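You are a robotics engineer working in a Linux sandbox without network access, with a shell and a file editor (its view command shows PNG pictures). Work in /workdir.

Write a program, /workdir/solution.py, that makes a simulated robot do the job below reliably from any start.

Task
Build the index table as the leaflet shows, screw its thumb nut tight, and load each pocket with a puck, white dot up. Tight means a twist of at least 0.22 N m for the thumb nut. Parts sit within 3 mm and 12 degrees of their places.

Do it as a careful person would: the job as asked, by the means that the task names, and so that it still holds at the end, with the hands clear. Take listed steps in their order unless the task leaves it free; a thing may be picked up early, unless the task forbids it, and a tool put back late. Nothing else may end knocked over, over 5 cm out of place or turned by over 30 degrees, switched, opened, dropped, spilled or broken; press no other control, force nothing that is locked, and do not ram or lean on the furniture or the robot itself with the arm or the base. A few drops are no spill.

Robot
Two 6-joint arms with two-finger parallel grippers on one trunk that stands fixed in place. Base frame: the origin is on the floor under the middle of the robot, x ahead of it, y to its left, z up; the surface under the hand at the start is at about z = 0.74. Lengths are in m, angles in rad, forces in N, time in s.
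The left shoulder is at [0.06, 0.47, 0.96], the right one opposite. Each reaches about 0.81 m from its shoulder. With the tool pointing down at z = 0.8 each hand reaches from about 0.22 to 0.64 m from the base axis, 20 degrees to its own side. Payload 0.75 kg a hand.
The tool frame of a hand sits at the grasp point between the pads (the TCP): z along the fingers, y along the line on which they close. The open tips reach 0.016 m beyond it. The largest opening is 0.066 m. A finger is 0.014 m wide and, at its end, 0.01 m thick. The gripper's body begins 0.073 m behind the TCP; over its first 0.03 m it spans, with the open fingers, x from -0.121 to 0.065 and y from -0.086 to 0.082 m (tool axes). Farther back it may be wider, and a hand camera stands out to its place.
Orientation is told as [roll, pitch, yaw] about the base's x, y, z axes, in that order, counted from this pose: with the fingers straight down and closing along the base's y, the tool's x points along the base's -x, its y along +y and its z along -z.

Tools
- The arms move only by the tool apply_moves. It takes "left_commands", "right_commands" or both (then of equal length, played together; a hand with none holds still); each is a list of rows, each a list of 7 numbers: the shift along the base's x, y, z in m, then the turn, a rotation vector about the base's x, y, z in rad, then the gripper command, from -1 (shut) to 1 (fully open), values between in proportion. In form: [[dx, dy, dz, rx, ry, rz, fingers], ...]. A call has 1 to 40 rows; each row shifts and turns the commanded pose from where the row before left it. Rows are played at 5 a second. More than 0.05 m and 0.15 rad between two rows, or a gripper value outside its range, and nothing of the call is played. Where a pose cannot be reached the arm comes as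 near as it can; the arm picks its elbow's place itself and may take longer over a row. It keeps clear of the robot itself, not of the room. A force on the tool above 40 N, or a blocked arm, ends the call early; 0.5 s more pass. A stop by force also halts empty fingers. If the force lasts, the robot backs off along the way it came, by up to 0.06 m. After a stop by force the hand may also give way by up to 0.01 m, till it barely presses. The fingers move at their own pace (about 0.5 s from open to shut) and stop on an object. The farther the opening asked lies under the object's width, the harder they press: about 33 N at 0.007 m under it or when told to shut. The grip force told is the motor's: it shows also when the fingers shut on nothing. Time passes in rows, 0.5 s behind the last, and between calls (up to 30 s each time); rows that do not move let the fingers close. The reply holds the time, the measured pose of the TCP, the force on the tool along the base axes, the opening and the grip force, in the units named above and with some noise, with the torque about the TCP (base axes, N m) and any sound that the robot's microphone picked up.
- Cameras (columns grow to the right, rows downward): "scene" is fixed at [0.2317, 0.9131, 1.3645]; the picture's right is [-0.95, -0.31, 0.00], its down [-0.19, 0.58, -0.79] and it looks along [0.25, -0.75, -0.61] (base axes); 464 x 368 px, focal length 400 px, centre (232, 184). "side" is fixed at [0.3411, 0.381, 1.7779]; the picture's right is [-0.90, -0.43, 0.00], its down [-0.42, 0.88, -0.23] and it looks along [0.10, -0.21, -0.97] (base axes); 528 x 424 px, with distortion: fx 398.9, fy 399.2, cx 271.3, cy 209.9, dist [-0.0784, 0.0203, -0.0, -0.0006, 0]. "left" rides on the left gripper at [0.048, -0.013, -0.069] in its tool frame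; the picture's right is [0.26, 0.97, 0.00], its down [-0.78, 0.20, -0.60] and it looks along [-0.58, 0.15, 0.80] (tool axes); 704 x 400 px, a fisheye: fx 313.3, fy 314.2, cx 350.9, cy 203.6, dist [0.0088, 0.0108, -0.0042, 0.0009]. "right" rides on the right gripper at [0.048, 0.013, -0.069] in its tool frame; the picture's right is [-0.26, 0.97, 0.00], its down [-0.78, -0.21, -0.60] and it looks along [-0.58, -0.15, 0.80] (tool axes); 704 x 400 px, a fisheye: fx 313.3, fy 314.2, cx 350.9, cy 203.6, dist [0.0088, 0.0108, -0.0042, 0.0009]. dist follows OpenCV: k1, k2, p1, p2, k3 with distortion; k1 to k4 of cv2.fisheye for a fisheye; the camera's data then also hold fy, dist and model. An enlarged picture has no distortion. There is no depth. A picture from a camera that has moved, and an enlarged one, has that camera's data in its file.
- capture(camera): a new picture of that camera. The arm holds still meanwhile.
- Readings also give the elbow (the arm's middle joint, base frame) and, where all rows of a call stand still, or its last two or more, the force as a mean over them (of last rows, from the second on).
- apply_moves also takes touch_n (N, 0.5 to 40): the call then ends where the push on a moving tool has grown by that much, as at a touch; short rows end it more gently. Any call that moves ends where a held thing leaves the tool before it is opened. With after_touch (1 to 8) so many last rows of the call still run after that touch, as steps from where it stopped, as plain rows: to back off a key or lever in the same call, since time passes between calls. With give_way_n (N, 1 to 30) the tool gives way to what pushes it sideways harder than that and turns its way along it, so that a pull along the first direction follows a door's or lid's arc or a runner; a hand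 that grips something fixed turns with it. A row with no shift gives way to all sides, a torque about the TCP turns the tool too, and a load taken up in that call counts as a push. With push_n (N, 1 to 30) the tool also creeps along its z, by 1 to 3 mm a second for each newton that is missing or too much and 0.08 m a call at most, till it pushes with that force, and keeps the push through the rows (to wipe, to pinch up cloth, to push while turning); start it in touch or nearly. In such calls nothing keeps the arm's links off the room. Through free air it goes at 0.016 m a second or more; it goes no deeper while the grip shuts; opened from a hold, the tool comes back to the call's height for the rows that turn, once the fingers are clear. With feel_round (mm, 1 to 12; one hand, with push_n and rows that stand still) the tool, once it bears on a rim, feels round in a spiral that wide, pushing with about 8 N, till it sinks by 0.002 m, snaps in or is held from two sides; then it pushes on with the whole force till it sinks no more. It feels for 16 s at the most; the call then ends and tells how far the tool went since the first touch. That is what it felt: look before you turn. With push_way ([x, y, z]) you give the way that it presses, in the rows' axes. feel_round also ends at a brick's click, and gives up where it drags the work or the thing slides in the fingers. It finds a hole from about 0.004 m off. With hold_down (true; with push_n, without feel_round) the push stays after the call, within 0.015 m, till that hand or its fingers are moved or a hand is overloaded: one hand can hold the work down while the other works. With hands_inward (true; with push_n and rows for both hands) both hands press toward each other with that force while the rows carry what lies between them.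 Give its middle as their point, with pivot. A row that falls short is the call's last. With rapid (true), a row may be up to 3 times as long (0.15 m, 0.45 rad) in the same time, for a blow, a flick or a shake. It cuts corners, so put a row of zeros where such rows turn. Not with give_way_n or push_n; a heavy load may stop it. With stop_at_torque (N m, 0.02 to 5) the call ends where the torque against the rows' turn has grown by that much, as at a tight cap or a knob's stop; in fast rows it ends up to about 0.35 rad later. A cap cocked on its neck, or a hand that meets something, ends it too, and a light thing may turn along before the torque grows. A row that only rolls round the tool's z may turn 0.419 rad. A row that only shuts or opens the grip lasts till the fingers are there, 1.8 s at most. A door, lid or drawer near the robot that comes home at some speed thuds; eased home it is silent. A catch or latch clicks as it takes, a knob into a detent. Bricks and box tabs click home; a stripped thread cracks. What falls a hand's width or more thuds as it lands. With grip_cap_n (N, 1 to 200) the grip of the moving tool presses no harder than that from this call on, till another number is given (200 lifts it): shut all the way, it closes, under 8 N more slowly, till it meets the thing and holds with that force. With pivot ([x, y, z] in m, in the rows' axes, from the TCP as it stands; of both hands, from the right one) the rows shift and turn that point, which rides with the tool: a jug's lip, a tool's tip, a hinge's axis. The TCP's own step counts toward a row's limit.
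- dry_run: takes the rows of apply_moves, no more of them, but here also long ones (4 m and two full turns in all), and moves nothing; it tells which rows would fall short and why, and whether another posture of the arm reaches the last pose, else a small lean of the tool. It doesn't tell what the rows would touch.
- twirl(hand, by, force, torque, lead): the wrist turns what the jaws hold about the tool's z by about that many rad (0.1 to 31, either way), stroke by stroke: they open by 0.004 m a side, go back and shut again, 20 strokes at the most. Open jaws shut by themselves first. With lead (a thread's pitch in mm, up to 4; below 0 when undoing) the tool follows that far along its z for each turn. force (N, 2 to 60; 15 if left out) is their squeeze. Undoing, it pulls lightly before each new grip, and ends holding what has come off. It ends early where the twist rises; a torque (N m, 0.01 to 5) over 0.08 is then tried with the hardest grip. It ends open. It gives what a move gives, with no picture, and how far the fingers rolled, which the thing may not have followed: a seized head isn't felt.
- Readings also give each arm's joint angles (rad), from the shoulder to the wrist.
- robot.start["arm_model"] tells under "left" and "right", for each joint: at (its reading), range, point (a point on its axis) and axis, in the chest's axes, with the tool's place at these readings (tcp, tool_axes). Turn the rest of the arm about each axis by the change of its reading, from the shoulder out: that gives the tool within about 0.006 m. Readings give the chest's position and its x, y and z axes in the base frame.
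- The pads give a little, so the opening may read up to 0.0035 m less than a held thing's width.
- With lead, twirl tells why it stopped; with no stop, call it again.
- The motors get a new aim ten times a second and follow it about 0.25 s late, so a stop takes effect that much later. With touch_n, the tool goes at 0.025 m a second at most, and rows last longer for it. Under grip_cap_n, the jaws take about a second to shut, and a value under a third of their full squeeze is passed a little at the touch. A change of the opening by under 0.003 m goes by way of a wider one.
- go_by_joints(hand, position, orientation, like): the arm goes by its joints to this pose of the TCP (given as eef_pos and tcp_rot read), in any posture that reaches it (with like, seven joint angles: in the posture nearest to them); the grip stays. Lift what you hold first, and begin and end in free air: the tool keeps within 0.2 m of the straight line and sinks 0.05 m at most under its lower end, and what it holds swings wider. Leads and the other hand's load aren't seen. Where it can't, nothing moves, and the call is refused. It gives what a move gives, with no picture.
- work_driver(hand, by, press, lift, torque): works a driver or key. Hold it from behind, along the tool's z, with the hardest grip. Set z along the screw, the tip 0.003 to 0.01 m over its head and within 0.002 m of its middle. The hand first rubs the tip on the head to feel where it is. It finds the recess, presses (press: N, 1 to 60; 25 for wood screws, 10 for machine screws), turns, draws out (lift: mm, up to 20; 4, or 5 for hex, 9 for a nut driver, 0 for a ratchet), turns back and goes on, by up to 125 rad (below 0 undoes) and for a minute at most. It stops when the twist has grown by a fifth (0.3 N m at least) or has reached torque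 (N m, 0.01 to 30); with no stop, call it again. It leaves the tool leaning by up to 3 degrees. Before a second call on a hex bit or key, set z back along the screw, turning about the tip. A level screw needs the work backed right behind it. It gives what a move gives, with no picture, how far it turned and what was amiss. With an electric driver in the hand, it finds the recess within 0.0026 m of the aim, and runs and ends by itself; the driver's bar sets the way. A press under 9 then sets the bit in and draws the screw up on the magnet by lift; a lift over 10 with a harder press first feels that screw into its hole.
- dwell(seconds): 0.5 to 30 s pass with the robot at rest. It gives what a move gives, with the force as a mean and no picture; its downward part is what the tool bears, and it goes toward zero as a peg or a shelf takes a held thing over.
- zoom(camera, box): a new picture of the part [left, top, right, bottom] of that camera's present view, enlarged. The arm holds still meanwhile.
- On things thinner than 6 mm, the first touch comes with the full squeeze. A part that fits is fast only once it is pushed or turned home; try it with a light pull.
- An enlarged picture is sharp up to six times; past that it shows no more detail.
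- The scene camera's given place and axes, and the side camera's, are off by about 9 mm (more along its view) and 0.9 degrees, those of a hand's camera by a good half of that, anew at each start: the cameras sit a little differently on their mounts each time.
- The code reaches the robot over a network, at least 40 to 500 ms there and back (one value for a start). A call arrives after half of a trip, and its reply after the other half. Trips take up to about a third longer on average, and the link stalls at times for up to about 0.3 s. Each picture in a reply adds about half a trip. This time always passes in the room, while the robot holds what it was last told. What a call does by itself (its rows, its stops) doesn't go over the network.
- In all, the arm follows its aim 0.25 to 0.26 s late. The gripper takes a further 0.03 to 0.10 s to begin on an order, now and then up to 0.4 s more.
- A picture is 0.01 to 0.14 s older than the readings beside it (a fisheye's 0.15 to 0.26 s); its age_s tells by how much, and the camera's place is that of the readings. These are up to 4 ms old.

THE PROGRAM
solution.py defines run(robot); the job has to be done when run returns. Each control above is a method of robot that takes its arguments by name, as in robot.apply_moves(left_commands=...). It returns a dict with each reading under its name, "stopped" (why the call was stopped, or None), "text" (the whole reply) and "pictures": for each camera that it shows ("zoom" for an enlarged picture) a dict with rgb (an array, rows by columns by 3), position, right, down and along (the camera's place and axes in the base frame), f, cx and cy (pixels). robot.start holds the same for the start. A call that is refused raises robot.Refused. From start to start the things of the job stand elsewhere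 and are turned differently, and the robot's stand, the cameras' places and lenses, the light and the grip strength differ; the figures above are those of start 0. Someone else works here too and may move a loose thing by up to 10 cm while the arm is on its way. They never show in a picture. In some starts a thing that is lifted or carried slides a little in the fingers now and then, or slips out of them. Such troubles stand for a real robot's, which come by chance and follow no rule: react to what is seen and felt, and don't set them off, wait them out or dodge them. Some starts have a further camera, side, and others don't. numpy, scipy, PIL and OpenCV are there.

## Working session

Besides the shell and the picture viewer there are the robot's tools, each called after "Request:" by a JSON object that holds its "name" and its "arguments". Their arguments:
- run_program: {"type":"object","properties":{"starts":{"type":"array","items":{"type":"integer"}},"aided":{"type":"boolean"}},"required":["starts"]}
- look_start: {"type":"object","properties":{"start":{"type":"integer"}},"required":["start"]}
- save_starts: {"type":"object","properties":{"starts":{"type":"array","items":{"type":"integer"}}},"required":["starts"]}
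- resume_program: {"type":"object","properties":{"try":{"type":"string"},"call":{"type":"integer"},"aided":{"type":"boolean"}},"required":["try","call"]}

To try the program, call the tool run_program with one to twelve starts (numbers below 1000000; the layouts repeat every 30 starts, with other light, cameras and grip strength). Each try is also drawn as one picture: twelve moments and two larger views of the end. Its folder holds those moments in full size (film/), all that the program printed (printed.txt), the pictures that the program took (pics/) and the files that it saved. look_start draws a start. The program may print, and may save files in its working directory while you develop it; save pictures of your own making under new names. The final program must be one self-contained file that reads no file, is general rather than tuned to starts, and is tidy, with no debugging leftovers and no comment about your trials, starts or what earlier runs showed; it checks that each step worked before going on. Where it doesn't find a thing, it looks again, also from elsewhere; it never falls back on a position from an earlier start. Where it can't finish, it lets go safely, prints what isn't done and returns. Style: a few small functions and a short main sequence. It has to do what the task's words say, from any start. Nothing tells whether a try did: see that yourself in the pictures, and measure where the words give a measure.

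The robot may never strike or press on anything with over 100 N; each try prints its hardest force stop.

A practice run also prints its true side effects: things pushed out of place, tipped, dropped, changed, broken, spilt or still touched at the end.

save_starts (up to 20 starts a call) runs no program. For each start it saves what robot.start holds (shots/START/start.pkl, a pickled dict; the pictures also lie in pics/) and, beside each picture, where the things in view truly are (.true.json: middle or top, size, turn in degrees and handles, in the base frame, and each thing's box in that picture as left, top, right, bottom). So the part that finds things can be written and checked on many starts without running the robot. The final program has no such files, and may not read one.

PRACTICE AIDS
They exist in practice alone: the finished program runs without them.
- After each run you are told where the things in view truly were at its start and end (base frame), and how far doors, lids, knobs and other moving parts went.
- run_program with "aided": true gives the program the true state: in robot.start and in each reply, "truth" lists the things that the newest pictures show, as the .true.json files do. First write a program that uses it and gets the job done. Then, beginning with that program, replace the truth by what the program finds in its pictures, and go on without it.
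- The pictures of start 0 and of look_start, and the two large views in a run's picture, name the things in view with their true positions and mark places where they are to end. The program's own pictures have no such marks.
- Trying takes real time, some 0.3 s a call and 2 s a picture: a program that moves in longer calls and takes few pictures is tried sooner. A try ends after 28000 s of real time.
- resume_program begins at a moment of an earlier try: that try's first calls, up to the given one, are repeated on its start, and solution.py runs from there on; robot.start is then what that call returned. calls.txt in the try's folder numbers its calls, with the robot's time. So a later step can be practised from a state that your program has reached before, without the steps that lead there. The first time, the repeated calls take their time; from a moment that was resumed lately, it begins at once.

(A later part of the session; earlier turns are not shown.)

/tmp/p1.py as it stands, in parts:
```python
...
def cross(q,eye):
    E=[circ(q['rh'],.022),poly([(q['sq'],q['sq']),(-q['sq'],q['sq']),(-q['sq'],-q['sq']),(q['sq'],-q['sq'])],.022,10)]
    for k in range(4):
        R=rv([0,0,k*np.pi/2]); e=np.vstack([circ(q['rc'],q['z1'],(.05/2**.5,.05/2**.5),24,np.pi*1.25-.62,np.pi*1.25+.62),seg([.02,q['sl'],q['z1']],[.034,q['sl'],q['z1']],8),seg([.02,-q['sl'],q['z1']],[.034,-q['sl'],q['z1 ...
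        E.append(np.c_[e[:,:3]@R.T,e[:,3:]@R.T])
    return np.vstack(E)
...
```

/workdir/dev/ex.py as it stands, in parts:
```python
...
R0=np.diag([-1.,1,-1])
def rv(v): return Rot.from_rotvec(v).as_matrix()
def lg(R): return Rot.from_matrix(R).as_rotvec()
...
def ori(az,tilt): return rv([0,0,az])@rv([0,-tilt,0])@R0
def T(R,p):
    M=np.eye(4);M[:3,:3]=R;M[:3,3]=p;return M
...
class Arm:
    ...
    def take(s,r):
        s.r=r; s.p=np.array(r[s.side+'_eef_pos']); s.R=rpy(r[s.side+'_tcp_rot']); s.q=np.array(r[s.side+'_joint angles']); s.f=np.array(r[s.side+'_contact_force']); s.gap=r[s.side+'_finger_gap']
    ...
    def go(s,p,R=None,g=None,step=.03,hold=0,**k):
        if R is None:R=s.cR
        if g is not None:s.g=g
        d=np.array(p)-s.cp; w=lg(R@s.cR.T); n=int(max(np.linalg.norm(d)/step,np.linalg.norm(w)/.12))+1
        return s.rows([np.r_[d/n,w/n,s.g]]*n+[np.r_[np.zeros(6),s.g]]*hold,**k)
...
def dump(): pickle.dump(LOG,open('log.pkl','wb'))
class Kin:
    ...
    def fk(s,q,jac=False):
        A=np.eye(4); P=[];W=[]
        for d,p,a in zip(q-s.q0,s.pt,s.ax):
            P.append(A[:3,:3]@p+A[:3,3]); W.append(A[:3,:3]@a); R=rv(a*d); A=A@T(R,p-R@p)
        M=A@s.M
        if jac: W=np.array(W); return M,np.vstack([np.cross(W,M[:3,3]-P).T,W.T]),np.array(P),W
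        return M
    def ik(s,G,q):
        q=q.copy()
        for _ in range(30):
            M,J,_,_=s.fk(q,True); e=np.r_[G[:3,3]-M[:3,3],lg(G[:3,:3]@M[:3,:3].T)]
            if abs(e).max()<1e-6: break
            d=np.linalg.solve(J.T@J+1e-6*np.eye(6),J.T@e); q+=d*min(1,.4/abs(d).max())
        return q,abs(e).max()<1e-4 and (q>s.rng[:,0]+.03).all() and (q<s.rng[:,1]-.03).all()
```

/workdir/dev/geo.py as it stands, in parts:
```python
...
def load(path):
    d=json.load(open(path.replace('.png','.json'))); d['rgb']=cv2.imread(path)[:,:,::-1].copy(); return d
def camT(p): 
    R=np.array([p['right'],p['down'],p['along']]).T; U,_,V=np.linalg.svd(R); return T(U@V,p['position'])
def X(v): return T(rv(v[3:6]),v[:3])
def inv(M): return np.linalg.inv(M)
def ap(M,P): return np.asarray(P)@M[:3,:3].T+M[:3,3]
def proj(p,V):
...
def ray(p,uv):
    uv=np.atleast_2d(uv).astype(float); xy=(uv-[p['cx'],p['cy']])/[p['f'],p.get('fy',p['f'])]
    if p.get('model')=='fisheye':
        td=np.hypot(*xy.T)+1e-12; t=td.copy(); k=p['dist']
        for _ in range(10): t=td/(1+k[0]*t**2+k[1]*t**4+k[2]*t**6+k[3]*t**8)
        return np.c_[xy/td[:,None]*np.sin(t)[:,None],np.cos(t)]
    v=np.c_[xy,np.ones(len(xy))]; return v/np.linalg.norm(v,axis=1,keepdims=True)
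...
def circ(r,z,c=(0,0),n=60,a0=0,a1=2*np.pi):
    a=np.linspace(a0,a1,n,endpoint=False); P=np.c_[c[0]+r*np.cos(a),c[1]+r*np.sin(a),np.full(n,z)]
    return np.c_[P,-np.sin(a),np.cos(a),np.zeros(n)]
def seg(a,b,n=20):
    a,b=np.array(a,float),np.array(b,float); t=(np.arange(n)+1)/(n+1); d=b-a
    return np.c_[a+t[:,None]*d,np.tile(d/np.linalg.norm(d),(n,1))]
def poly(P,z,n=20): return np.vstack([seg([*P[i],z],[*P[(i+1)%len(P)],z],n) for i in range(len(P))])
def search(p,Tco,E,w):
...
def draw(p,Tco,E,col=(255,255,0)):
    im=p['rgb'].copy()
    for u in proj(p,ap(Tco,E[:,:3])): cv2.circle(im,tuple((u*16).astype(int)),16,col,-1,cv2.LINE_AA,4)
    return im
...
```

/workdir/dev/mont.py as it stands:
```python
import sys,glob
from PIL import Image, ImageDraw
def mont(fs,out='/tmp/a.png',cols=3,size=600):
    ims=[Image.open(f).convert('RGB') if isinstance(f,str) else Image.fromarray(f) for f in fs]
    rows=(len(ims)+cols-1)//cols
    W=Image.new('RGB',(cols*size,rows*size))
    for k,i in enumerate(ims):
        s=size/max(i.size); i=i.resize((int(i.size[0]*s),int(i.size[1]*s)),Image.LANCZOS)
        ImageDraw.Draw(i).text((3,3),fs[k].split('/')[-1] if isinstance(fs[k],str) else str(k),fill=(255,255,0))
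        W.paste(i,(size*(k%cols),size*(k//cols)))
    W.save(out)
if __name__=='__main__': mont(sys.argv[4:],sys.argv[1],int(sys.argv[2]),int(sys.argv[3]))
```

```bash
cd /workdir; cat >> dev/geo.py <<'E'
def hexagon(c,r,z): return circ(r,z,c,12)
BASE=np.vstack([poly([(-.03,-.065),(.06,-.065),(.06,-.047),(-.03,-.047)],.012,14)]+[circ(.00215,.0147,(x,y),16) for x in(-.063,.093) for y in(-.058,.073)]+[circ(.0185,.0362,n=30)])
def pts(p,Tco,E):
    uv=proj(p,ap(Tco,E[:,:3])); t=proj(p,ap(Tco,E[:,:3]+1e-5*E[:,3:6]))-uv; t/=np.linalg.norm(t,axis=1,keepdims=True); return uv,np.c_[t[:,1],-t[:,0]]
def coarse(p,Tco,E,w=60,k=3):
    im=cv2.resize(p['rgb'],None,fx=1/k,fy=1/k,interpolation=cv2.INTER_AREA).astype(np.float32)
    g=cv2.Sobel(im,-1,1,0)/8+1j*cv2.Sobel(im,-1,0,1)/8; Z=(g*g).sum(2); Z=Z/(abs(Z)+100); Z=gaussian_filter(Z,.8); m=w//k; Z=np.pad(Z,2*m)
    uv,n=pts(p,Tco,E); S=np.zeros((2*m+1,2*m+1))
    for (u,v),(a,b) in zip(np.round(uv/k-.33).astype(int)+m,n):
        if 0<=u<Z.shape[1]-2*m and 0<=v<Z.shape[0]-2*m: S+=(Z[v:v+2*m+1,u:u+2*m+1]*(a-1j*b)**2).real
    j,i=np.unravel_index(S.argmax(),S.shape); c=np.median(uv,0); a,b=ray(p,[c,c+[(i-m)*k,(j-m)*k]])
    return T(rv(np.cross(a,b)),0)@Tco,S.max()/len(E)
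def fine(p,Tco,E,ws=(10,7,5,3,2,2),sig=(.02,)*3+(.1,)*3):
    x=np.zeros(6)
    for w in ws:
        g,n,ok=search(p,Tco@X(x),E,w)
        f=lambda x:((proj(p,ap(Tco@X(x),E[ok,:3]))-g[ok])*n[ok]).sum(1)
        for _ in range(3):
            r=f(x); J=np.array([(f(x+d)-r)/1e-6 for d in np.eye(6)*1e-6]).T; s=max(w/5,.5); W=1/(1+(r/s)**2)**2/s**2; L=np.diag(1/np.square(sig))
            H=J.T@(J*W[:,None])+L; x=x-np.linalg.solve(H,J.T@(W*r)+L@x)
    return Tco@X(x),np.mean(abs(r)<1)*ok.mean(),H
E
cat > /tmp/k2.py <<'E'
import sys; sys.path.insert(0,'/workdir/dev')
from geo import *
for run in ('006_start0','006_start30'):
    L=pickle.load(open(f'runs/{run}/log.pkl','rb')); B=T(rv([0,0,-1.591]),[.560,.215,.74]); out=[];ims=[]
    for e in L:
        if e['kind']!='pic' or e['tag']!='base': continue
        p=e['pic']; best=None
        for sc in(1,.96,1.04):
          for dy in (0,-.05,.05):
            T0=inv(camT(p))@B@X([0,0,0,0,0,dy]); T0[:3,3]*=sc
            t,s=coarse(p,T0,BASE,75)
            if best is None or s>best[1]: best=t,s
        t,q,H=fine(p,best[0],BASE); C=B@inv(t); Cr=camT(p); sd=np.sqrt(np.diag(inv(H)))
        if q>.55: out.append(dict(e,t=t,H=H,pic={k:v for k,v in p.items() if k not in('rgb','sm')}))
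        if run=='006_start0': print(e['side'][0],'%.2f %.2f'%(best[1],q),np.round((C[:3,3]-Cr[:3,3])*1e3,1),np.round(np.degrees(lg(C[:3,:3]@Cr[:3,:3].T)),1),np.round(sd[3:]*1e3,1),e['q'][[0,1,3,4,5,6]].round(2))
        ims.append(draw(p,t,BASE))
    pickle.dump(out,open(f'/tmp/{run}.pkl','wb')); print(len(out))
mont(ims[::5],cols=4,size=400)
E
python3 /tmp/k2.py
```

```text
l 0.46 0.89 [ 1.  -6.8 -9.9] [ 0.3 -2.9 -0.2] [1.2 1.3 0.6] [ 0.44  0.65  1.23 -0.    1.28 -0.02]
l 0.45 0.51 [  2.9  -3.5 -12.9] [-1.4 -3.5  0.3] [2.1 1.9 0.9] [ 0.26  0.34  1.87  0.33  0.53 -0.61]
l 0.45 0.59 [ 2.5 -0.8 -5.9] [-2.8 -2.6 -1.9] [3.4 4.5 2.8] [ 0.57  0.35  1.78 -0.24  0.77  0.7 ]
l 0.38 0.77 [ 0.4 -8.6 -9.7] [ 0.5 -2.9  0.2] [1.7 1.8 0.6] [ 0.44  0.85  0.71 -0.    1.61 -0.12]
l 0.52 0.93 [ 1.4 -7.  -8.9] [-0.7 -2.8 -0.6] [1.1 1.3 0.7] [ 0.64  0.52  1.44 -0.11  1.08  0.66]
l 0.51 0.90 [-2.9 -7.8 -9.2] [-0.9 -4.2 -0.8] [1.3 1.8 0.8] [ 0.6   0.52  1.43 -0.19  0.97  0.62]
l 0.51 0.93 [ 0.3 -7.2 -9.9] [ 0.3 -2.9  0.1] [1.3 1.5 0.6] [0.47 0.58 1.19 0.   1.4  0.02]
l 0.53 0.85 [ -6.1  -7.  -10.2] [ 0.2 -5.2 -0.1] [2.1 2.6 0.9] [ 0.47  0.61  1.13 -0.01  1.41  0.74]
l 0.51 0.45 [  6.3   0.6 -10.5] [-4.1 -1.8 -2.9] [1.8 2.7 1.8] [ 0.66  0.27  1.86 -0.37  0.61  0.7 ]
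l 0.41 0.81 [ 1.3 -8.3 -9.2] [ 0.3 -3.1  0.3] [1.7 1.8 0.5] [ 0.48  0.84  0.63 -0.    1.7   0.01]
l 0.33 0.44 [ 7.5 -1.6  6.4] [ 3.7 -0.8 -0.9] [2.3 1.9 1.8] [ 0.02  0.43  1.7   0.6   0.93 -1.55]
l 0.49 0.82 [-0.1 -6.8 -9.5] [ 0.3 -2.9 -0. ] [1.5 1.5 0.6] [ 0.45  0.59  1.15  0.    1.42 -0.44]
l 0.49 0.78 [-0.2 -6.3 -9.4] [ 0.2 -3.  -0.1] [1.6 1.5 0.6] [ 0.46  0.59  1.19 -0.    1.4  -0.4 ]
l 0.47 0.88 [ 1.8 -6.  -8. ] [ 0.6 -2.5  0.3] [1.3 1.1 0.6] [ 0.27  0.4   1.47  0.23  1.12 -0.92]
l 0.46 0.77 [ 1.5 -3.9 -7.7] [ 1.3 -2.1  0.4] [1.6 1.2 0.9] [ 0.13  0.34  1.72  0.44  1.   -1.42]
l 0.47 0.83 [  1.7  -9.1 -10.2] [ 0.4 -2.8  0.3] [2.1 2.5 0.5] [0.48 0.8  0.69 0.   1.68 0.29]
l 0.44 0.63 [ -3.9  -2.5 -10.8] [-0.5 -3.2  1.1] [1.9 1.3 1.2] [ 0.18  0.59  1.42  0.53  0.97 -1.35]
l 0.30 0.55 [ 2.5 -1.4 -7.2] [-1.7 -2.8  0. ] [2.5 2.2 0.7] [ 0.45  0.69  1.01 -0.03  1.37  0.32]
l 0.43 0.93 [ 0.3 -7.9 -9.9] [ 0.3 -2.9  0.2] [1.5 1.6 0.5] [ 0.46  0.73  0.88  0.    1.56 -0.15]
l 0.53 0.91 [ 2.  -6.8 -8.1] [-0.8 -2.7 -0.6] [1.  1.3 0.7] [ 0.61  0.32  1.61 -0.12  1.01  0.46]
l 0.44 0.68 [ -0.9  -2.1 -10.1] [-1.1 -3.3 -0.2] [2.3 1.8 0.6] [ 0.43  0.63  1.22  0.02  1.28 -0.49]
l 0.41 0.77 [-0.4 -6.5 -9.2] [ 0.3 -2.9  0. ] [1.8 1.5 0.6] [ 0.41  0.73  0.96  0.    1.47 -0.74]
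l 0.51 0.88 [ 4.2 -7.8 -5.7] [-1.1 -2.4 -1.2] [0.9 1.1 0.7] [ 0.52  0.16  2.   -0.19  0.54  0.33]
l 0.37 0.31 [ 4.4 -6.4  2.9] [ 2.8 -2.5 -0.1] [3.1 3.8 1.6] [ 0.43  0.74  0.98  0.02  1.38 -0.29]
l 0.53 0.86 [ 0.4 -6.7 -9.5] [ 0.3 -3.   0. ] [1.5 1.5 0.6] [ 0.44  0.54  1.17  0.    1.47 -0.36]
l 0.45 0.81 [ 3.2 -7.1 -6.6] [-1.3 -2.5 -1.1] [1.6 2.2 1.3] [ 0.68  0.23  1.82 -0.29  0.86  0.82]
l 0.38 0.48 [-6.2  7.7 24. ] [ 2.  -5.4  0.2] [3.2 3.3 1.5] [ 0.33  0.61  1.25  0.25  1.13 -0.99]
l 0.49 0.83 [  2.5  -7.2 -10.1] [ 0.3 -2.9  0.1] [2.4 2.6 0.7] [ 0.46  0.6   1.09 -0.    1.48  0.5 ]
l 0.47 0.60 [ 2.9  1.9 -1.5] [-3.3 -2.  -2.1] [2.2 3.2 1.6] [ 0.62  0.47  1.59 -0.24  1.    1.09]
l 0.44 0.68 [ 2.  -7.2 -9. ] [-0.3 -2.9 -0.2] [2.  2.8 0.8] [ 0.52  0.65  1.1  -0.05  1.32  0.48]
l 0.46 0.91 [ 0.3 -7.4 -9.8] [ 0.3 -3.   0. ] [1.4 1.6 0.6] [ 0.44  0.63  1.11  0.    1.43 -0.23]
l 0.46 0.88 [ 1.7 -7.3 -8.1] [ 0.2 -2.6  0.1] [1.3 1.4 0.5] [ 0.44  0.39  1.41  0.09  1.16 -0.4 ]
l 0.56 0.92 [ 3.3 -7.1 -8. ] [-0.4 -2.8 -0.5] [1.2 1.5 0.6] [ 0.53  0.41  1.46 -0.11  1.1   0.56]
l 0.49 0.93 [ -5.6  -7.8 -10. ] [ 0.7 -4.8 -0.1] [1.7 1.9 0.8] [ 0.42  0.55  1.3   0.    1.31 -0.05]
l 0.36 0.56 [  4.8  -2.2 -11.5] [-2.5 -3.4 -0.5] [5.2 5.7 2.6] [ 0.49  0.41  1.73 -0.15  0.8   0.55]
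l 0.34 0.59 [ -3.7  -5.7 -12.8] [-1.9 -5.8 -0.8] [3.7 4.5 2.7] [ 0.56  0.32  1.86 -0.33  0.7   0.85]
l 0.34 0.28 [ -0.8   5.3 -11.3] [-2.2 -3.6  0.6] [3.7 2.8 1.1] [ 0.44  0.9   0.6  -0.    1.67 -0.13]
l 0.50 0.92 [ 2.1 -6.9 -8.1] [-0.6 -2.8 -0.4] [1.1 1.4 0.7] [ 0.56  0.35  1.58 -0.05  1.02  0.22]
l 0.48 0.78 [ 3.3 -7.5 -6.6] [-1.2 -2.4 -1.2] [2.  2.4 1.4] [ 0.56  0.34  1.83 -0.26  0.69  0.68]
l 0.39 0.61 [ -4.4  -1.3 -11.1] [-0.9 -3.9  0.2] [2.9 2.3 0.8] [ 0.39  0.7   1.    0.    1.47 -0.84]
r 0.46 0.81 [-11.6   3.2  -0.1] [ 0.5 -2.2 -3.6] [1.1 0.8 0.9] [ 0.75  0.72  1.07  0.4   1.   -0.87]
r 0.44 0.58 [-9.5  6.8 -7.6] [ 2.3 -2.7 -2.1] [1.9 2.  1.4] [ 0.95  1.07  0.57 -0.03  1.03  0.06]
r 0.38 0.54 [-6.8  6.3 -0.1] [-0.4 -1.6 -3.5] [1.2 1.  1.5] [ 0.57  0.88  1.03  0.71  0.79 -1.13]
r 0.48 0.75 [-5.8  7.5 -3.6] [ 2.1 -0.9 -2.5] [1.4 1.4 1. ] [ 0.87  0.65  1.27  0.17  0.56 -0.25]
r 0.49 0.77 [-6.1  6.2 -2.9] [ 2.  -0.7 -2.6] [1.4 1.5 0.8] [ 0.94  1.    0.56  0.08  1.   -0.15]
r 0.42 0.48 [-7.6  3.8 -4.7] [ 3.4 -1.6 -1.7] [1.6 1.7 1.2] [ 0.87  0.94  0.88 -0.05  0.67  0.08]
r 0.37 0.50 [-5.7  8.1 -6.9] [ 1.2 -0.9 -3.3] [1.2 0.8 1.2] [ 0.64  0.69  1.4   0.58  0.49 -0.83]
r 0.47 0.63 [-3.6  3.3 -5.1] [ 1.6  0.2 -3.5] [1.5 1.4 0.8] [ 0.67  0.84  0.68  0.33  1.09 -0.57]
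r 0.52 0.79 [-8.1 12.6 -1.7] [ 2.3 -0.6 -1.9] [0.9 1.  1. ] [ 1.22  0.88  0.67 -0.34  1.22  0.73]
r 0.49 0.43 [ -8.5  10.5 -14.2] [ 3.1 -1.5 -3.2] [1.3 1.4 1.1] [ 0.89  0.76  0.87 -0.02  1.03  0.03]
r 0.50 0.74 [-12.1  10.  -11.6] [ 3.1 -1.7 -0.2] [1.2 1.2 1.2] [ 1.19  0.62  1.23 -0.74  0.91  1.21]
r 0.53 0.74 [-12.   11.   -9.7] [ 2.9 -2.  -0.8] [1.4 1.2 1.2] [ 1.01  0.59  1.4  -0.51  0.55  0.73]
r 0.20 0.27 [-12.7 -23.7 -11.4] [ 5.  -6.1 -2.2] [3.7 2.9 2. ] [ 0.87  1.    0.36 -0.04  1.26  0.07]
r 0.19 0.27 [  7.8 -14.7  -0.2] [ 3.6 -0.  -4. ] [1.7 1.5 1.4] [ 0.62  1.18  0.32  0.4   1.23 -0.77]
42
42
```

```bash
cd /workdir; cat >> dev/geo.py <<'E'
def nominal(side):
    s=1 if side=='left' else -1
    pt=[[.06,.47*s,0],[.06,.47*s,0],[0,0,0],[.11955,.47*s,.3],[.11955,.47*s,.5],[.11955,.47*s,.6],[.11955,.47*s,.7]]
    return Kin(dict(at=[0]*7,point=pt,axis=[[0,0,-s],[0,1,0],[0,0,1],[0,1,0],[0,0,-s],[0,1,0],[0,0,-s]],range=[[-3.05433, 3.05433], [-1.81514, 1.22173], [0.0, 0.0], [0.03491, 3.10669], [-3.05433, 3.05433], [-1.8326, 2.19911], [-3.05433, 3.05433]],tcp=[.11955,.47*s,.7997],tool_axes=np.eye(3)))
def grav(K,q):
    M,J,P,W=K.fk(q,True); c=[((P[1]+P[2])/2,.8,1),((P[2]+P[4])/2,.8,2),(ap(M,[-.01,0,-.11]),.9,5)]
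    return np.array([sum(np.cross(x-P[j],[0,0,-9.8*m])@W[j] for x,m,l in c if l>=j) for j in range(6)])
def mount(side):
    s=1 if side=='left' else -1
    R=np.array([[.2562*s,-.7765,-.5755],[.9666,.206*s,.1525*s],[-.001,-.5955,.8034]]); U,_,V=np.linalg.svd(R); return T(U@V,[.0477,-.0122*s,-.0698])
E
cat > /tmp/k3.py <<'E'
import sys; sys.path.insert(0,'/workdir/dev')
from geo import *
for run in ('006_start0','006_start30'):
  L=pickle.load(open(f'runs/{run}/log.pkl','rb')); O=pickle.load(open(f'/tmp/{run}.pkl','rb')); ALL=[]
  for side in('left','right'):
    K=nominal(side); Mo=mount(side)
    def prep(e):
        e['qr'],_=K.ik(camT(e['pic'])@inv(Mo),e['q'][[0,1,3,4,5,6]]); e['g']=grav(K,e['qr']); e['qc'],_=K.ik(T(e['cR'],e['cp']),e['qr']); return e
    D=[prep(e) for e in O if e['side']==side]
    sig=np.r_[[.02]*6,[.005]*6,[.003]*3,[.008]*3,.003,.003,.02]
    def pred(x,e): return inv(K.fk(e['qr']+x[:6]+x[6:12]*e['g'])@Mo@X(x[12:18]))@T(rv([0,0,-1.591+x[20]]),[.560+x[18],.215+x[19],.74])
    def err(x,e): d=inv(e['t'])@pred(x,e); return np.r_[d[:3,3],lg(d[:3,:3])]
    def res(x): return np.concatenate([err(x,e)/[.0005,.0005,.0005,.003,.003,.003] for e in D]+[x/sig])
    for it in range(3):
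        x=least_squares(res,np.zeros(21),loss='soft_l1').x
        D=[]
        for e in L:
            if e['kind']!='pic' or e['tag']!='base' or e['side']!=side: continue
            e=prep(dict(e)); p=e['pic']; t,s=coarse(p,pred(x,e),BASE,15); t,q,H=fine(p,t,BASE,(5,4,3,2,2),sig=[.004]*3+[.015]*3)
            if q>.55: D.append(dict(e,t=t,H=H,ql=q,pic={k:v for k,v in p.items() if k not in('rgb','sm')}))
    x=least_squares(res,np.zeros(21),loss='soft_l1').x
    E=np.array([err(x,e) for e in D]); print(run,side,len(D),'\n',x.reshape(-1,3).ravel()*1e3,'\nrms',np.sqrt((E**2).mean(0))*1e3,'med',np.median(abs(E),0)*1e3); ALL+=D
    if run=='006_start0' and side=='left':
        for e,r in list(zip(D,E))[:22]: print('%.2f'%e['ql'],(r*1e3).round(1),((e['qc']-e['qr'])*1e3).round(0))
  pickle.dump(ALL,open(f'/tmp/{run}b.pkl','wb'))
E
python3 /tmp/k3.py
```

```text
006_start0 left 39 
 [ 12.9973   1.6992  -1.1167 -24.8866 -44.0009  28.6289   0.      -0.0291   0.2443   1.3467  -0.831   -0.0464  -3.1883  -4.2684   5.4469  -1.2724   3.2792  -0.0721
   2.5214  -1.0542  13.4228] 
rms [0.2495 0.365  0.2687 1.6973 1.5898 1.1052] med [0.179  0.1    0.1411 0.9681 0.9409 0.2386]
0.89 [-0.2 -0.   0.   0.3 -0.4  0.2] [ -3.  -9. -19.   1.   5.  -7.]
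0.77 [ 0.1 -0.1  0.   2.2 -2.4 -1.7] [ -5. -30.  -1.   9.  -2. -13.]
0.79 [ 0.1 -0.  -0.2  0.5 -3.4  0.6] [  3.  -7. -16.   3.  -0.   2.]
0.77 [-0.3  0.   0.1 -1.4  2.6  0.1] [ -3.  -6. -25.   1.   3.  -3.]
0.93 [ 0.1  0.1 -0.3  0.7 -1.1 -0. ] [  6. -33.  -4.  -1.  -1.   5.]
0.89 [-0.2 -0.4 -0.4  0.3  0.1  0.2] [ -0. -27. -13.  -5.  -9.   2.]
0.93 [-0.4 -0.4  0.  -0.3  1.8  3.8] [ -2. -10. -14.  -1.   1.   1.]
0.85 [-0.1  0.2  0.5 -0.3 -1.1  0. ] [  3. -12. -12.  -1.  -4.   9.]
0.90 [ 0.2 -0.  -0.1  1.  -0.9 -0.5] [  4. -28.  -7.  -1.   1.   3.]
0.81 [-0.4  2.   1.1  3.   0.9 -1. ] [ -2.   3. -46.  -1.  17.  -2.]
0.82 [ 0.3 -0.1 -0.  -0.6  0.5 -0.1] [  2.  -4. -25.  -1.   6.   4.]
0.78 [ 0.2  0.1  0.2 -0.2 -0.5 -0.3] [  2. -29.  -9.   2.  -0.   1.]
0.88 [ 0.1  0.1 -0.1  1.2 -0.7 -0.6] [  0. -25. -12.   2.   3.  -0.]
0.77 [ 0.1  0.   0.   1.9 -0.6 -0.1] [ -0. -26.  -8.   5.   0.  -5.]
0.83 [ 0.1 -0.  -0.2 -2.3  2.3 -0.5] [  3.  -8. -21.  -2.   4.   3.]
0.65 [-0.2 -0.1  0.1  4.2 -2.7  0. ] [-0. -9. -0.  4. -6. -6.]
0.59 [ 0.5 -0.   0.2 -1.8 -0.4  0.2] [  4.  -9. -17.  -2.  -3.   6.]
0.93 [-0.1 -0.  -0.1 -1.4  1.   0.2] [  5. -12. -11.  -1.  -4.  -4.]
0.92 [ 0.1 -0.2 -0.3  0.4 -0.8 -0. ] [  3. -28.   2.  -7.  -9.  11.]
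0.79 [-0.2  0.1  0.2 -0.9 -0.5 -0.3] [  0.  -1. -27.  -3.   5.  -4.]
0.77 [ 0.1  0.  -0.2 -0.8 -0.6 -0. ] [ -0.   0. -31.  -6.   7.  -3.]
0.88 [ 0.2  0.1 -0.4  1.   0.6 -1.8] [  2. -23.   2.  -4. -11.   5.]
006_start0 right 12 
 [  2.7562   5.4766  -7.8128  -5.5229 -40.5489  25.9705   0.       0.2361   0.4121  -1.0069  -2.9365   0.0158   0.7371  -1.2747  -3.1208   4.2379  -4.1984   0.0792
   1.8649   1.5375  22.9502] 
rms [1.1341 0.3173 0.678  6.1873 1.7797 0.8013] med [0.205  0.176  0.3173 2.1627 0.8375 0.6671]
006_start30 left 39 
 [ 12.5995   9.499   -4.1878 -24.4254 -44.3985  24.0027   0.      -0.4479  -0.0035  -1.438   -0.6955  -0.0013   3.9496  -2.4619  -5.6047   7.9397  -0.1449  -4.9269
   2.6434  -1.128   14.3707] 
rms [0.3199 0.396  0.3696 1.8598 1.3714 0.692 ] med [0.2302 0.2113 0.2294 0.8839 0.6018 0.4608]
006_start30 right 11 
 [  2.236    4.6713   1.5662  -4.3906 -41.6221  26.7683  -0.       0.4879  -2.5236  -0.4716  -0.643    0.0185   3.8803   1.3265  -0.6172   0.1688  -0.1852   2.0829
   2.5461   2.4011  23.4389] 
rms [0.3595 0.3073 0.2223 1.8443 1.095  0.8395] med [0.1702 0.2952 0.1361 1.4174 0.7588 0.6567]
```

```bash
cd /workdir; cat > solution.py <<'E'
import sys; sys.path.insert(0,'/workdir/dev')
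from geo import *
def run(robot):
    a=Arm(robot,'left'); K=nominal('left'); out=[]
    def gbj(a,p,Rr):
        r=robot.go_by_joints(hand=a.side,position=list(map(float,p)),orientation=list(map(float,Rot.from_matrix(Rr@R0.T).as_euler('xyz')))); a.take(r); a.cp=np.array(p,float); a.cR=Rr
    for p,R in (([.55,.25,.88],ori(-.4,0)),([.35,.3,.86],ori(-.5,.4))):
        gbj(a,p,R); qc,_=K.ik(T(R,p),a.q[[0,1,3,4,5,6]]); rec=[]
        for s in [1]*8+[-1]*14+[1]*12+[0]*3+[.25]*6:
            qc=qc+s*np.array([.0015,.004,.004,.004,.004,.004]); M=K.fk(qc); r=a.go(M[:3,3],M[:3,:3])
            q,_=K.ik(T(a.R,a.p),qc); rec.append(np.r_[qc,q,a.q[[0,1,3,4,5,6]],K.fk(q,True)[1].T@np.r_[a.f,r['left_wrist_torque']]])
        out.append(rec)
    np.save('rec.npy',out)
E
```

```text
(no output)
```

Request:
{"name": "run_program", "arguments": {"starts": [1,7], "aided": true}}

```text
start 1: the program ran to its end; ended at 79 s after 88 calls; force stops 0; side effects: none; picture: runs/007_start1/film.png
truly, at the start (base frame, m): ball bearing middle [0.62, -0.188, 0.745], turned 172.0 degrees; spindle middle [0.555, -0.273, 0.803], turned -90.0 degrees; geneva cross middle [0.409, -0.074, 0.751], turned -161.0 degrees; drive crank middle [0.439, -0.331, 0.753], turned -47.0 degrees; spacer sleeve middle [0.31, 0.091, 0.748], turned 101.0 degrees; index disc middle [0.511, 0.248, 0.754], turned 7.0 degrees; clamp washer middle [0.303, -0.068, 0.744], turned 55.0 degrees; work puck middle [0.336, 0.305, 0.749], turned 35.0 degrees; work puck middle [0.315, 0.458, 0.749], turned -117.0 degrees; work puck middle [0.37, 0.234, 0.749], turned 160.0 degrees; work puck middle [0.44, -0.189, 0.749], turned 165.0 degrees; thumb nut middle [0.389, 0.104, 0.75], turned 104.0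 degrees; peg board middle [0.555, -0.205, 0.754], turned -90.0 degrees
truly, at the end (base frame, m): ball bearing middle [0.62, -0.188, 0.745], turned 172.0 degrees; spindle middle [0.555, -0.273, 0.803], turned -90.0 degrees; geneva cross middle [0.409, -0.074, 0.751], turned -161.0 degrees; drive crank middle [0.439, -0.331, 0.753], turned -47.0 degrees; spacer sleeve middle [0.31, 0.091, 0.748], turned 101.0 degrees; index disc middle [0.511, 0.248, 0.754], turned 7.0 degrees; clamp washer middle [0.303, -0.068, 0.744], turned 55.0 degrees; work puck middle [0.336, 0.305, 0.749], turned 35.0 degrees; work puck middle [0.315, 0.458, 0.749], turned -117.0 degrees; work puck middle [0.37, 0.234, 0.749], turned 160.0 degrees; work puck middle [0.44, -0.189, 0.749], turned 165.0 degrees; thumb nut middle [0.389, 0.104, 0.75], turned 104.0 degrees; peg board middle [0.555, -0.205, 0.754], turned -90.0 degrees

start 7: the program ran to its end; ended at 77 s after 88 calls; force stops 0; side effects: none; picture: runs/007_start7/film.png
truly, at the start (base frame, m): ball bearing middle [0.55, 0.1, 0.753], turned 162.0 degrees; spindle middle [0.542, -0.213, 0.803], turned -80.0 degrees; geneva cross middle [0.368, -0.282, 0.751], turned 27.0 degrees; drive crank middle [0.659, -0.181, 0.753], turned -14.0 degrees; spacer sleeve middle [0.338, 0.131, 0.748], turned 140.0 degrees; index disc middle [0.522, 0.293, 0.754], turned -152.0 degrees; clamp washer middle [0.43, -0.014, 0.744], turned 117.0 degrees; work puck middle [0.331, 0.346, 0.749], turned -177.0 degrees; work puck middle [0.317, 0.059, 0.749], turned -22.0 degrees; work puck middle [0.315, 0.461, 0.749], turned 3.0 degrees; work puck middle [0.31, -0.04, 0.749], turned -123.0 degrees; thumb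 nut middle [0.427, -0.097, 0.75], turned -178.0 degrees; peg board middle [0.531, -0.146, 0.754], turned -80.0 degrees
truly, at the end (base frame, m): ball bearing middle [0.55, 0.1, 0.753], turned 162.0 degrees; spindle middle [0.542, -0.213, 0.803], turned -80.0 degrees; geneva cross middle [0.368, -0.282, 0.751], turned 27.0 degrees; drive crank middle [0.659, -0.181, 0.753], turned -14.0 degrees; spacer sleeve middle [0.338, 0.131, 0.748], turned 140.0 degrees; index disc middle [0.522, 0.293, 0.754], turned -152.0 degrees; clamp washer middle [0.43, -0.014, 0.744], turned 117.0 degrees; work puck middle [0.331, 0.346, 0.749], turned -177.0 degrees; work puck middle [0.317, 0.059, 0.749], turned -22.0 degrees; work puck middle [0.315, 0.461, 0.749], turned 3.0 degrees; work puck middle [0.31, -0.04, 0.749], turned -123.0 degrees; thumb nut middle [0.427, -0.097, 0.75], turned -178.0 degrees; peg board middle [0.531, -0.146, 0.754], turned -80.0 degrees
```

```bash
cd /workdir; cat > /tmp/f1.py <<'E'
import numpy as np, cv2, glob
W=np.full((4*260,6*280,3),255,np.uint8)
row=0
np.set_printoptions(precision=1,suppress=True,linewidth=170)
for f in sorted(glob.glob('runs/007*/rec.npy')):
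    for rec in np.load(f):
        qc,q=rec[:,:6],rec[:,6:12]; m=qc.mean(0)
        for j in range(6):
            s=8000 if j==0 else 2800
            P=np.c_[140+280*j+(qc[:,j]-m[j])*s,130+260*row-(q[:,j]-m[j])*s]
            cv2.line(W,(280*j+20,260*row+250),(280*j+260,260*row+10),(200,200,200))
            cv2.polylines(W,[P.astype(np.int32)],False,(255,0,0))
            for p in P: cv2.circle(W,tuple(p.astype(int)),2,(0,0,255),-1)
        e=(qc-q)*1e3
        print('up',e[[7,33]].mean(0),'down',e[19:22].mean(0),'Kp',np.array([np.polyfit(e[:,j]/1e3,rec[:,18+j],1)[0] for j in range(6)]))
        print('  tau0',np.array([np.polyfit(e[:,j]/1e3,rec[:,18+j],1)[1] for j in range(6)]),'sh',((q[33:,1]-q[33,1])*1e3),'el',((q[33:,2]-q[33,2])*1e3))
        row+=1
cv2.imwrite('/tmp/a.png',W)
E
python3 /tmp/f1.py
```

```text
up [  4.3 -10.2   0.4   2.8   2.4   3.8] down [ -6.3 -41.5 -11.5  -0.2  -5.   -6. ] Kp [ -42.8  -94.3 -106.2  -33.8  -54.5  -11.1]
  tau0 [ 0.1 -2.  -0.8  0.  -0.1 -0. ] sh [ 0.  -0.4 -0.5  0.4 -0.5  1.7  1.7  1.5  7.1  6.4] el [ 0.   1.8  2.7  1.1  6.7  8.9 12.6 18.7 17.2 20. ]
up [ 5.5 -2.3  2.  -1.3  0.2  5.9] down [ -6.7 -19.4 -16.4   2.   -3.   -6.5] Kp [ -29.  -100.5 -133.7   -4.7   -6.1   -0.7]
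  tau0 [-0.  -1.  -0.9 -0.  -0.1 -0. ] sh [0.  0.6 0.4 0.8 0.7 3.9 3.4 6.8 6.8 8. ] el [ 0.  -0.5  0.4  0.9  2.3  2.5  5.2  6.7  7.1  9.8]
up [ 4.2 -7.8 -7.3  2.2  5.2  4.4] down [ -4.1 -36.2 -14.8  -1.9   0.3  -3.9] Kp [-34.3 -68.3 -43.7 -27.  -56.  -12.6]
  tau0 [ 0.1 -1.3 -0.4  0.   0.1  0. ] sh [0.  2.5 1.4 1.1 0.4 1.6 1.2 6.2 7.  7.4] el [ 0.  -2.7 -0.3  0.5  2.2  6.   9.5  9.   7.9  8.2]
up [ 4.7 -2.1 -1.4 -1.   0.3  6.2] down [ -4.  -17.7 -14.8   5.1  -6.3  -6.8] Kp [ -34.  -126.1 -151.4   -2.7  -68.3   -1.8]
  tau0 [-0.1 -1.1 -1.  -0.  -0.2 -0. ] sh [0.  0.5 0.2 0.3 0.1 2.9 3.3 3.7 4.2 7.2] el [ 0.  -0.3  0.6  1.   2.4  2.7  2.1  3.1  6.1  4.5]
```

View /tmp/a.png

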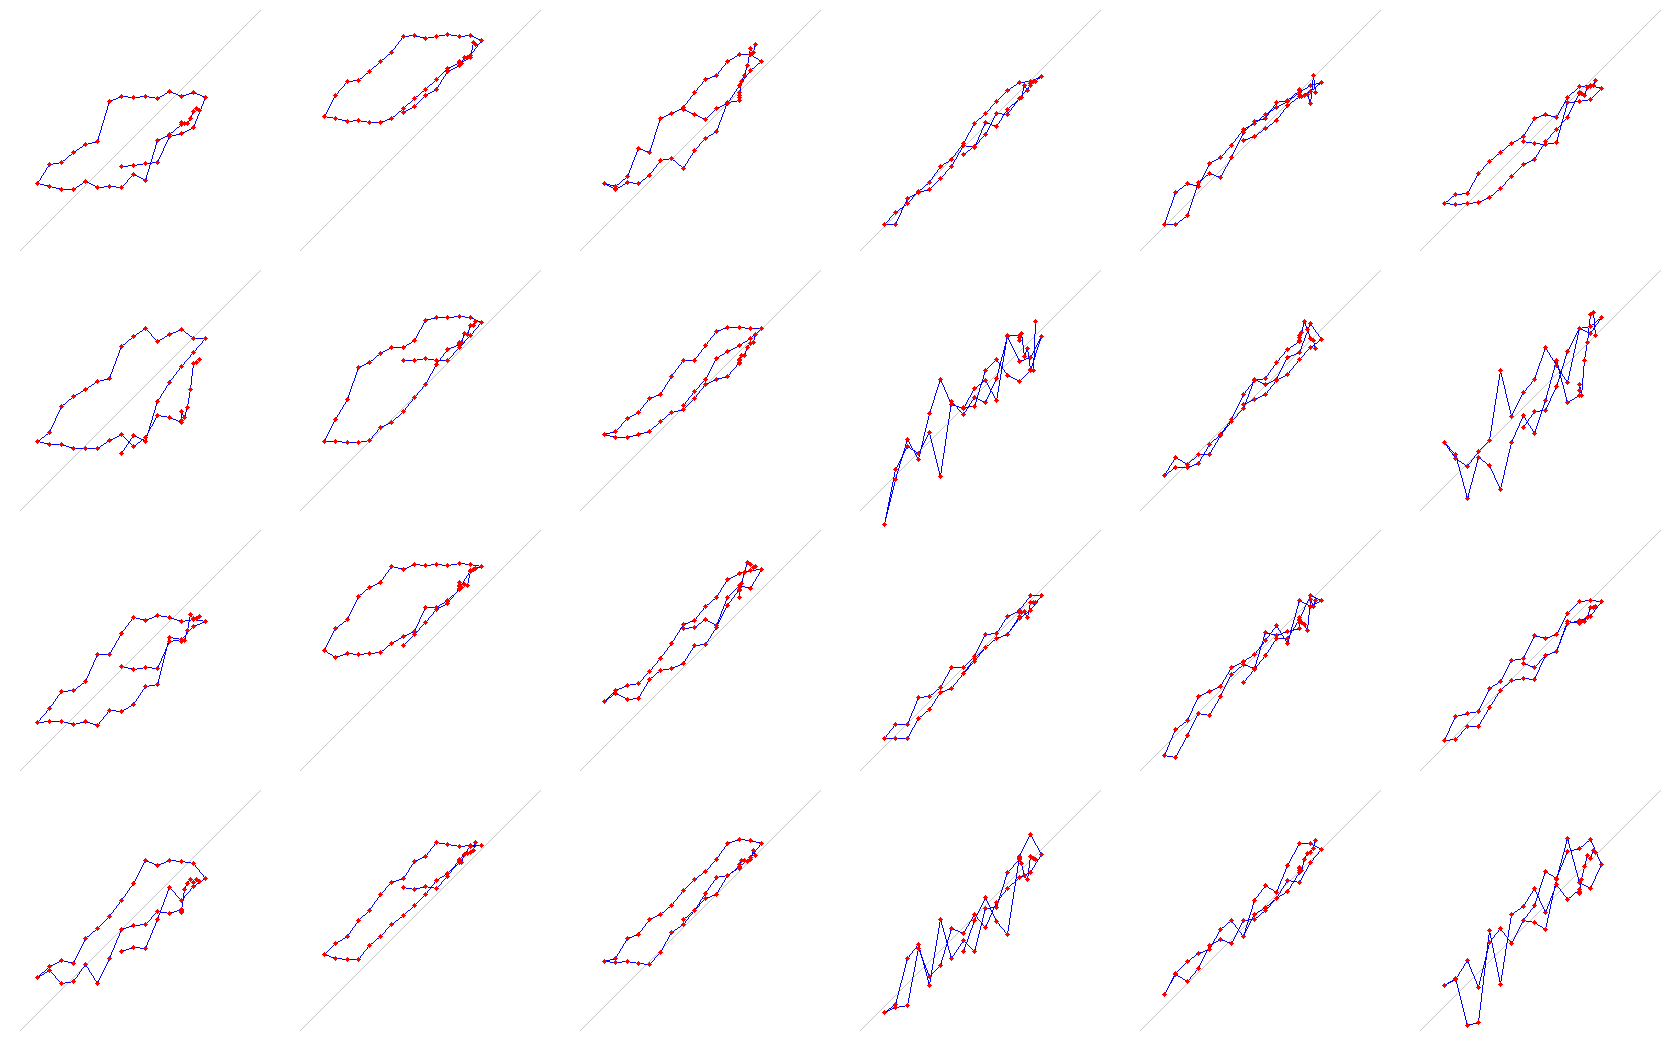

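```bash
cd /workdir; cat > /tmp/f2.py <<'E'
import sys; sys.path.insert(0,'/workdir/dev')
from geo import *
L=pickle.load(open('runs/006_start0/log.pkl','rb'))
F=[e for e in L if e.get('tag')=='fing']; print([(e['gap'],e['pic']['f'],e['pic']['cx'],e['pic']['cy']) for e in F])
g=lambda im:(255*(im/255.)**.55).astype(np.uint8)
mont([g(F[i]['pic']['rgb']) for i in(0,2)],cols=2,size=704)
# friction regression
for run in('006_start0','006_start30'):
  L=pickle.load(open(f'runs/{run}/log.pkl','rb'))
  for side in('left','right'):
    K=nominal(side); rows=[]; prev=None
    for e in L:
        if e['kind']=='move' and e['side']==side:
            r=e['r']; q=np.array(r[side+'_joint angles'])[[0,1,3,4,5,6]]; qc,_=K.ik(T(e['cR'],e['cp']),q)
            if prev is not None: rows.append(np.r_[qc-q,qc-prev,grav(K,q)])
            prev=qc
    rows=np.array(rows)[:40 if side=='left' else 12]
    for j in range(6):
        m=abs(rows[:,6+j])>.05; s=np.sign(rows[m,6+j]); gq=rows[m,12+j]
        A=np.c_[np.ones(m.sum()),gq,s,s*abs(gq)]; c=np.linalg.lstsq(A.T@A+np.eye(4)*.01,A.T@rows[m,j],rcond=None)[0]
        print(run,side,j,(c*1e3).round(1),'rms %.1f'%(np.std(A@c-rows[m,j])*1e3),'g',gq.min().round(1),gq.max().round(1))
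E
python3 /tmp/f2.py
```

```text
[(0.0659, 402.1, 351.6, 363.0), (0.0503, 402.1, 351.6, 363.0), (0.0326, 402.1, 351.6, 363.0), (0.017, 402.1, 351.6, 363.0), (0.0, 402.1, 351.6, 363.0), (0.0662, 402.1, 354.1, 363.0), (0.0499, 402.1, 354.1, 363.0), (0.0329, 402.1, 354.1, 363.0), (0.016, 402.1, 354.1, 363.0), (0.0002, 402.1, 354.1, 363.0)]
006_start0 left 0 [-0.1  0.   2.5  0. ] rms 1.7 g 0.0 0.0
006_start0 left 1 [-22.8   1.1   6.4   0.5] rms 4.8 g 5.8 9.5
006_start0 left 2 [  6.5  -5.9 -16.7   7. ] rms 5.7 g 3.4 3.9
006_start0 left 3 [-0.  -5.5  1.2 10.1] rms 3.2 g -0.4 0.2
006_start0 left 4 [  5.7 -17.6   1.1   6.7] rms 5.1 g -0.0 0.4
006_start0 left 5 [ 1.  -1.6  5.2 -0.5] rms 4.2 g -0.0 0.0
006_start0 right 0 [-1.3  0.   3.3  0. ] rms 3.2 g 0.0 0.0
006_start0 right 1 [-5.6 -1.8 -2.4  1.9] rms 3.8 g 8.3 10.3
006_start0 right 2 [  4.8  -4.5 -16.5   6.6] rms 4.2 g 3.8 4.3
006_start0 right 3 [  5.1 -19.5   6.8 -16.3] rms 4.3 g -0.4 0.3
006_start0 right 4 [  8.9 -28.1 -11.9  32. ] rms 3.3 g 0.0 0.5
006_start0 right 5 [-3.5 -0.8  8.   0.5] rms 4.9 g -0.0 0.0
006_start30 left 0 [0.5 0.  1.8 0. ] rms 2.3 g 0.0 0.0
006_start30 left 1 [-38.7   3.    7.    0.3] rms 8.1 g 5.8 9.4
006_start30 left 2 [ 29.2 -11.5 -61.8  19.1] rms 12.3 g 3.4 3.9
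006_start30 left 3 [ -0.5 -14.    1.7  -9.2] rms 2.2 g -0.4 0.2
006_start30 left 4 [ 4.4 -3.6  1.4 10.8] rms 8.0 g -0.0 0.4
006_start30 left 5 [ 1.4 -0.3  4.6 -0.1] rms 3.8 g -0.0 0.0
006_start30 right 0 [-2.1  0.   2.3  0. ] rms 2.7 g 0.0 0.0
006_start30 right 1 [-39.8   2.   60.7  -5.2] rms 5.3 g 8.3 10.3
006_start30 right 2 [ 87.7 -24.4 139.4 -33. ] rms 10.7 g 3.8 4.3
006_start30 right 3 [  5.4 -16.5   3.5   1.8] rms 2.7 g -0.4 0.3
006_start30 right 4 [  4.4 -19.8  -5.5   5.9] rms 5.1 g 0.0 0.5
006_start30 right 5 [-5.2 -3.5  7.9  1.7] rms 4.7 g -0.0 0.0
```

View /tmp/a.png

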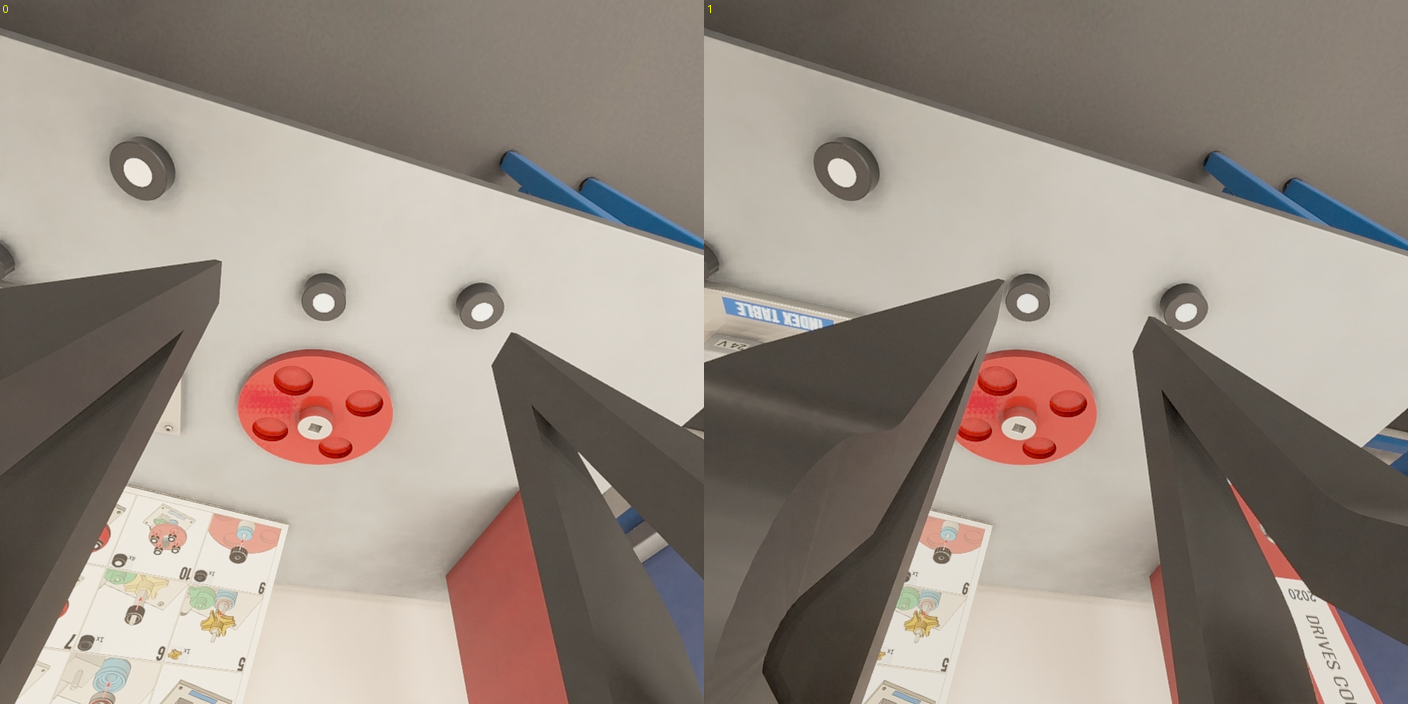

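```bash
cd /workdir; cat > /tmp/f3.py <<'E'
import sys; sys.path.insert(0,'/workdir/dev')
from geo import *
km={('006_start0','left'):[-3.19,-4.27,5.45,-1.3,3.3,-.1],('006_start0','right'):[.74,-1.27,-3.12,4.2,-4.2,.1],('006_start30','left'):[3.95,-2.46,-5.6,7.9,-.1,-4.9],('006_start30','right'):[3.88,1.33,-.62,.2,-.2,2.1]}
F=[e for e in pickle.load(open('runs/006_start0/log.pkl','rb')) if e.get('tag')=='fing']
M=mount('left')@X(np.array(km['006_start0','left'])/1e3); p=F[0]['pic']
def ony(uv,y): d=ray(p,uv)@M[:3,:3].T; return M[:3,3]+d*((y-M[1,3])/d[:,1])[:,None]
print(ony([(221,262),(219,303),(40,640),(130,480)],-.033)*1e3,'\n',ony([(512,333),(492,365),(566,700),(530,530)],.033)*1e3)
def model(q,gap):
    E=[]
    for s in(-1,1):
        y=s*(gap/2+q['y0'])
        E+=[seg([q['xa'],y,q['zt']],[q['xb'],y,q['zt']],12)]
        if s==(-1 if side=='left' else 1): E+=[seg([q['xb'],y,q['zt']],[q['xc'],y,-.02],16)]
        else: E+=[seg([q['xb'],y,q['zt']],[q['xc'],y,-.02],16)]
        E+=[seg([q['xa'],y+s*q['t'],q['zt']],[q['xd'],y+s*q['yd'],-.005],16)]
    return np.vstack(E)
par=dict(xa=.006,xb=-.006,zt=.016,xc=-.012,y0=0,t=.002,xd=.008,yd=.012)
D=[]
for (run,side),m in km.items():
    F=[e for e in pickle.load(open(f'runs/{run}/log.pkl','rb')) if e.get('tag')=='fing' and e['side']==side][:4]
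    D.append((side,inv(mount(side)@X(np.array(m)/1e3)),F))
ks=list(par); x=np.zeros(len(ks)+24)
def cur(x): return {k:par[k]+x[i] for i,k in enumerate(ks)}
for w in(25,18,12,8,5,3,3):
    S=[]
    for j,(side,t,F) in enumerate(D): S.append([search(e['pic'],t@X(x[8+6*j:14+6*j]),model(cur(x),e['gap']),w) for e in F])
    def res(x):
        o=[]
        for j,(side,t,F) in enumerate(D):
            d=x[8+6*j:14+6*j]; o.append(d/np.r_[[.0007]*3,[.002]*3])
            for e,(g,n,ok) in zip(F,S[j]): o.append(((proj(e['pic'],ap(t@X(d),model(cur(x),e['gap'])[:,:3]))-g)*n).sum(1)[ok]*.5)
        return np.concatenate(o)
    r=least_squares(res,x,loss='soft_l1',f_scale=w/6,x_scale=1e-3); x=r.x
print({k:round(float(v)*1e3,2) for k,v in cur(x).items()},np.median(abs(r.fun))*2); print(x[8:].reshape(4,6)*1e3)
mont([draw(D[j][2][i]['pic'],D[j][1]@X(x[8+6*j:14+6*j]),model(cur(x),D[j][2][i]['gap']))[180:560,60:640] for j,i in((0,0),(0,2),(1,0),(3,2))],cols=2,size=580)
E
python3 /tmp/f3.py
```

```text
[[  7.7797 -33.      17.7317]
 [ -2.8764 -33.      18.9109]
 [ -4.3146 -33.     -47.4261]
 [ -5.6757 -33.     -27.6303]] 
 [[  8.9881  33.      14.7815]
 [ -0.7375  33.      15.1343]
 [-15.2663  33.     -45.6319]
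 [ -9.4066  33.     -22.9713]]
{'xa': 7.95, 'xb': -2.63, 'zt': 16.47, 'xc': -7.02, 'y0': 0.37, 't': 0.5, 'xd': 12.62, 'yd': 9.12} 0.4225464064105994
[[  0.4559   0.1371   1.0467 -17.4334  -0.2963  -1.1164]
 [ -0.3056   0.1151  -0.9405  10.8209  -0.1676   0.3814]
 [  0.2291   0.2567   0.0884  -7.8263  -0.031   -0.7159]
 [ -0.3288   0.7142   0.012   19.1668   0.5919   2.3331]]
```

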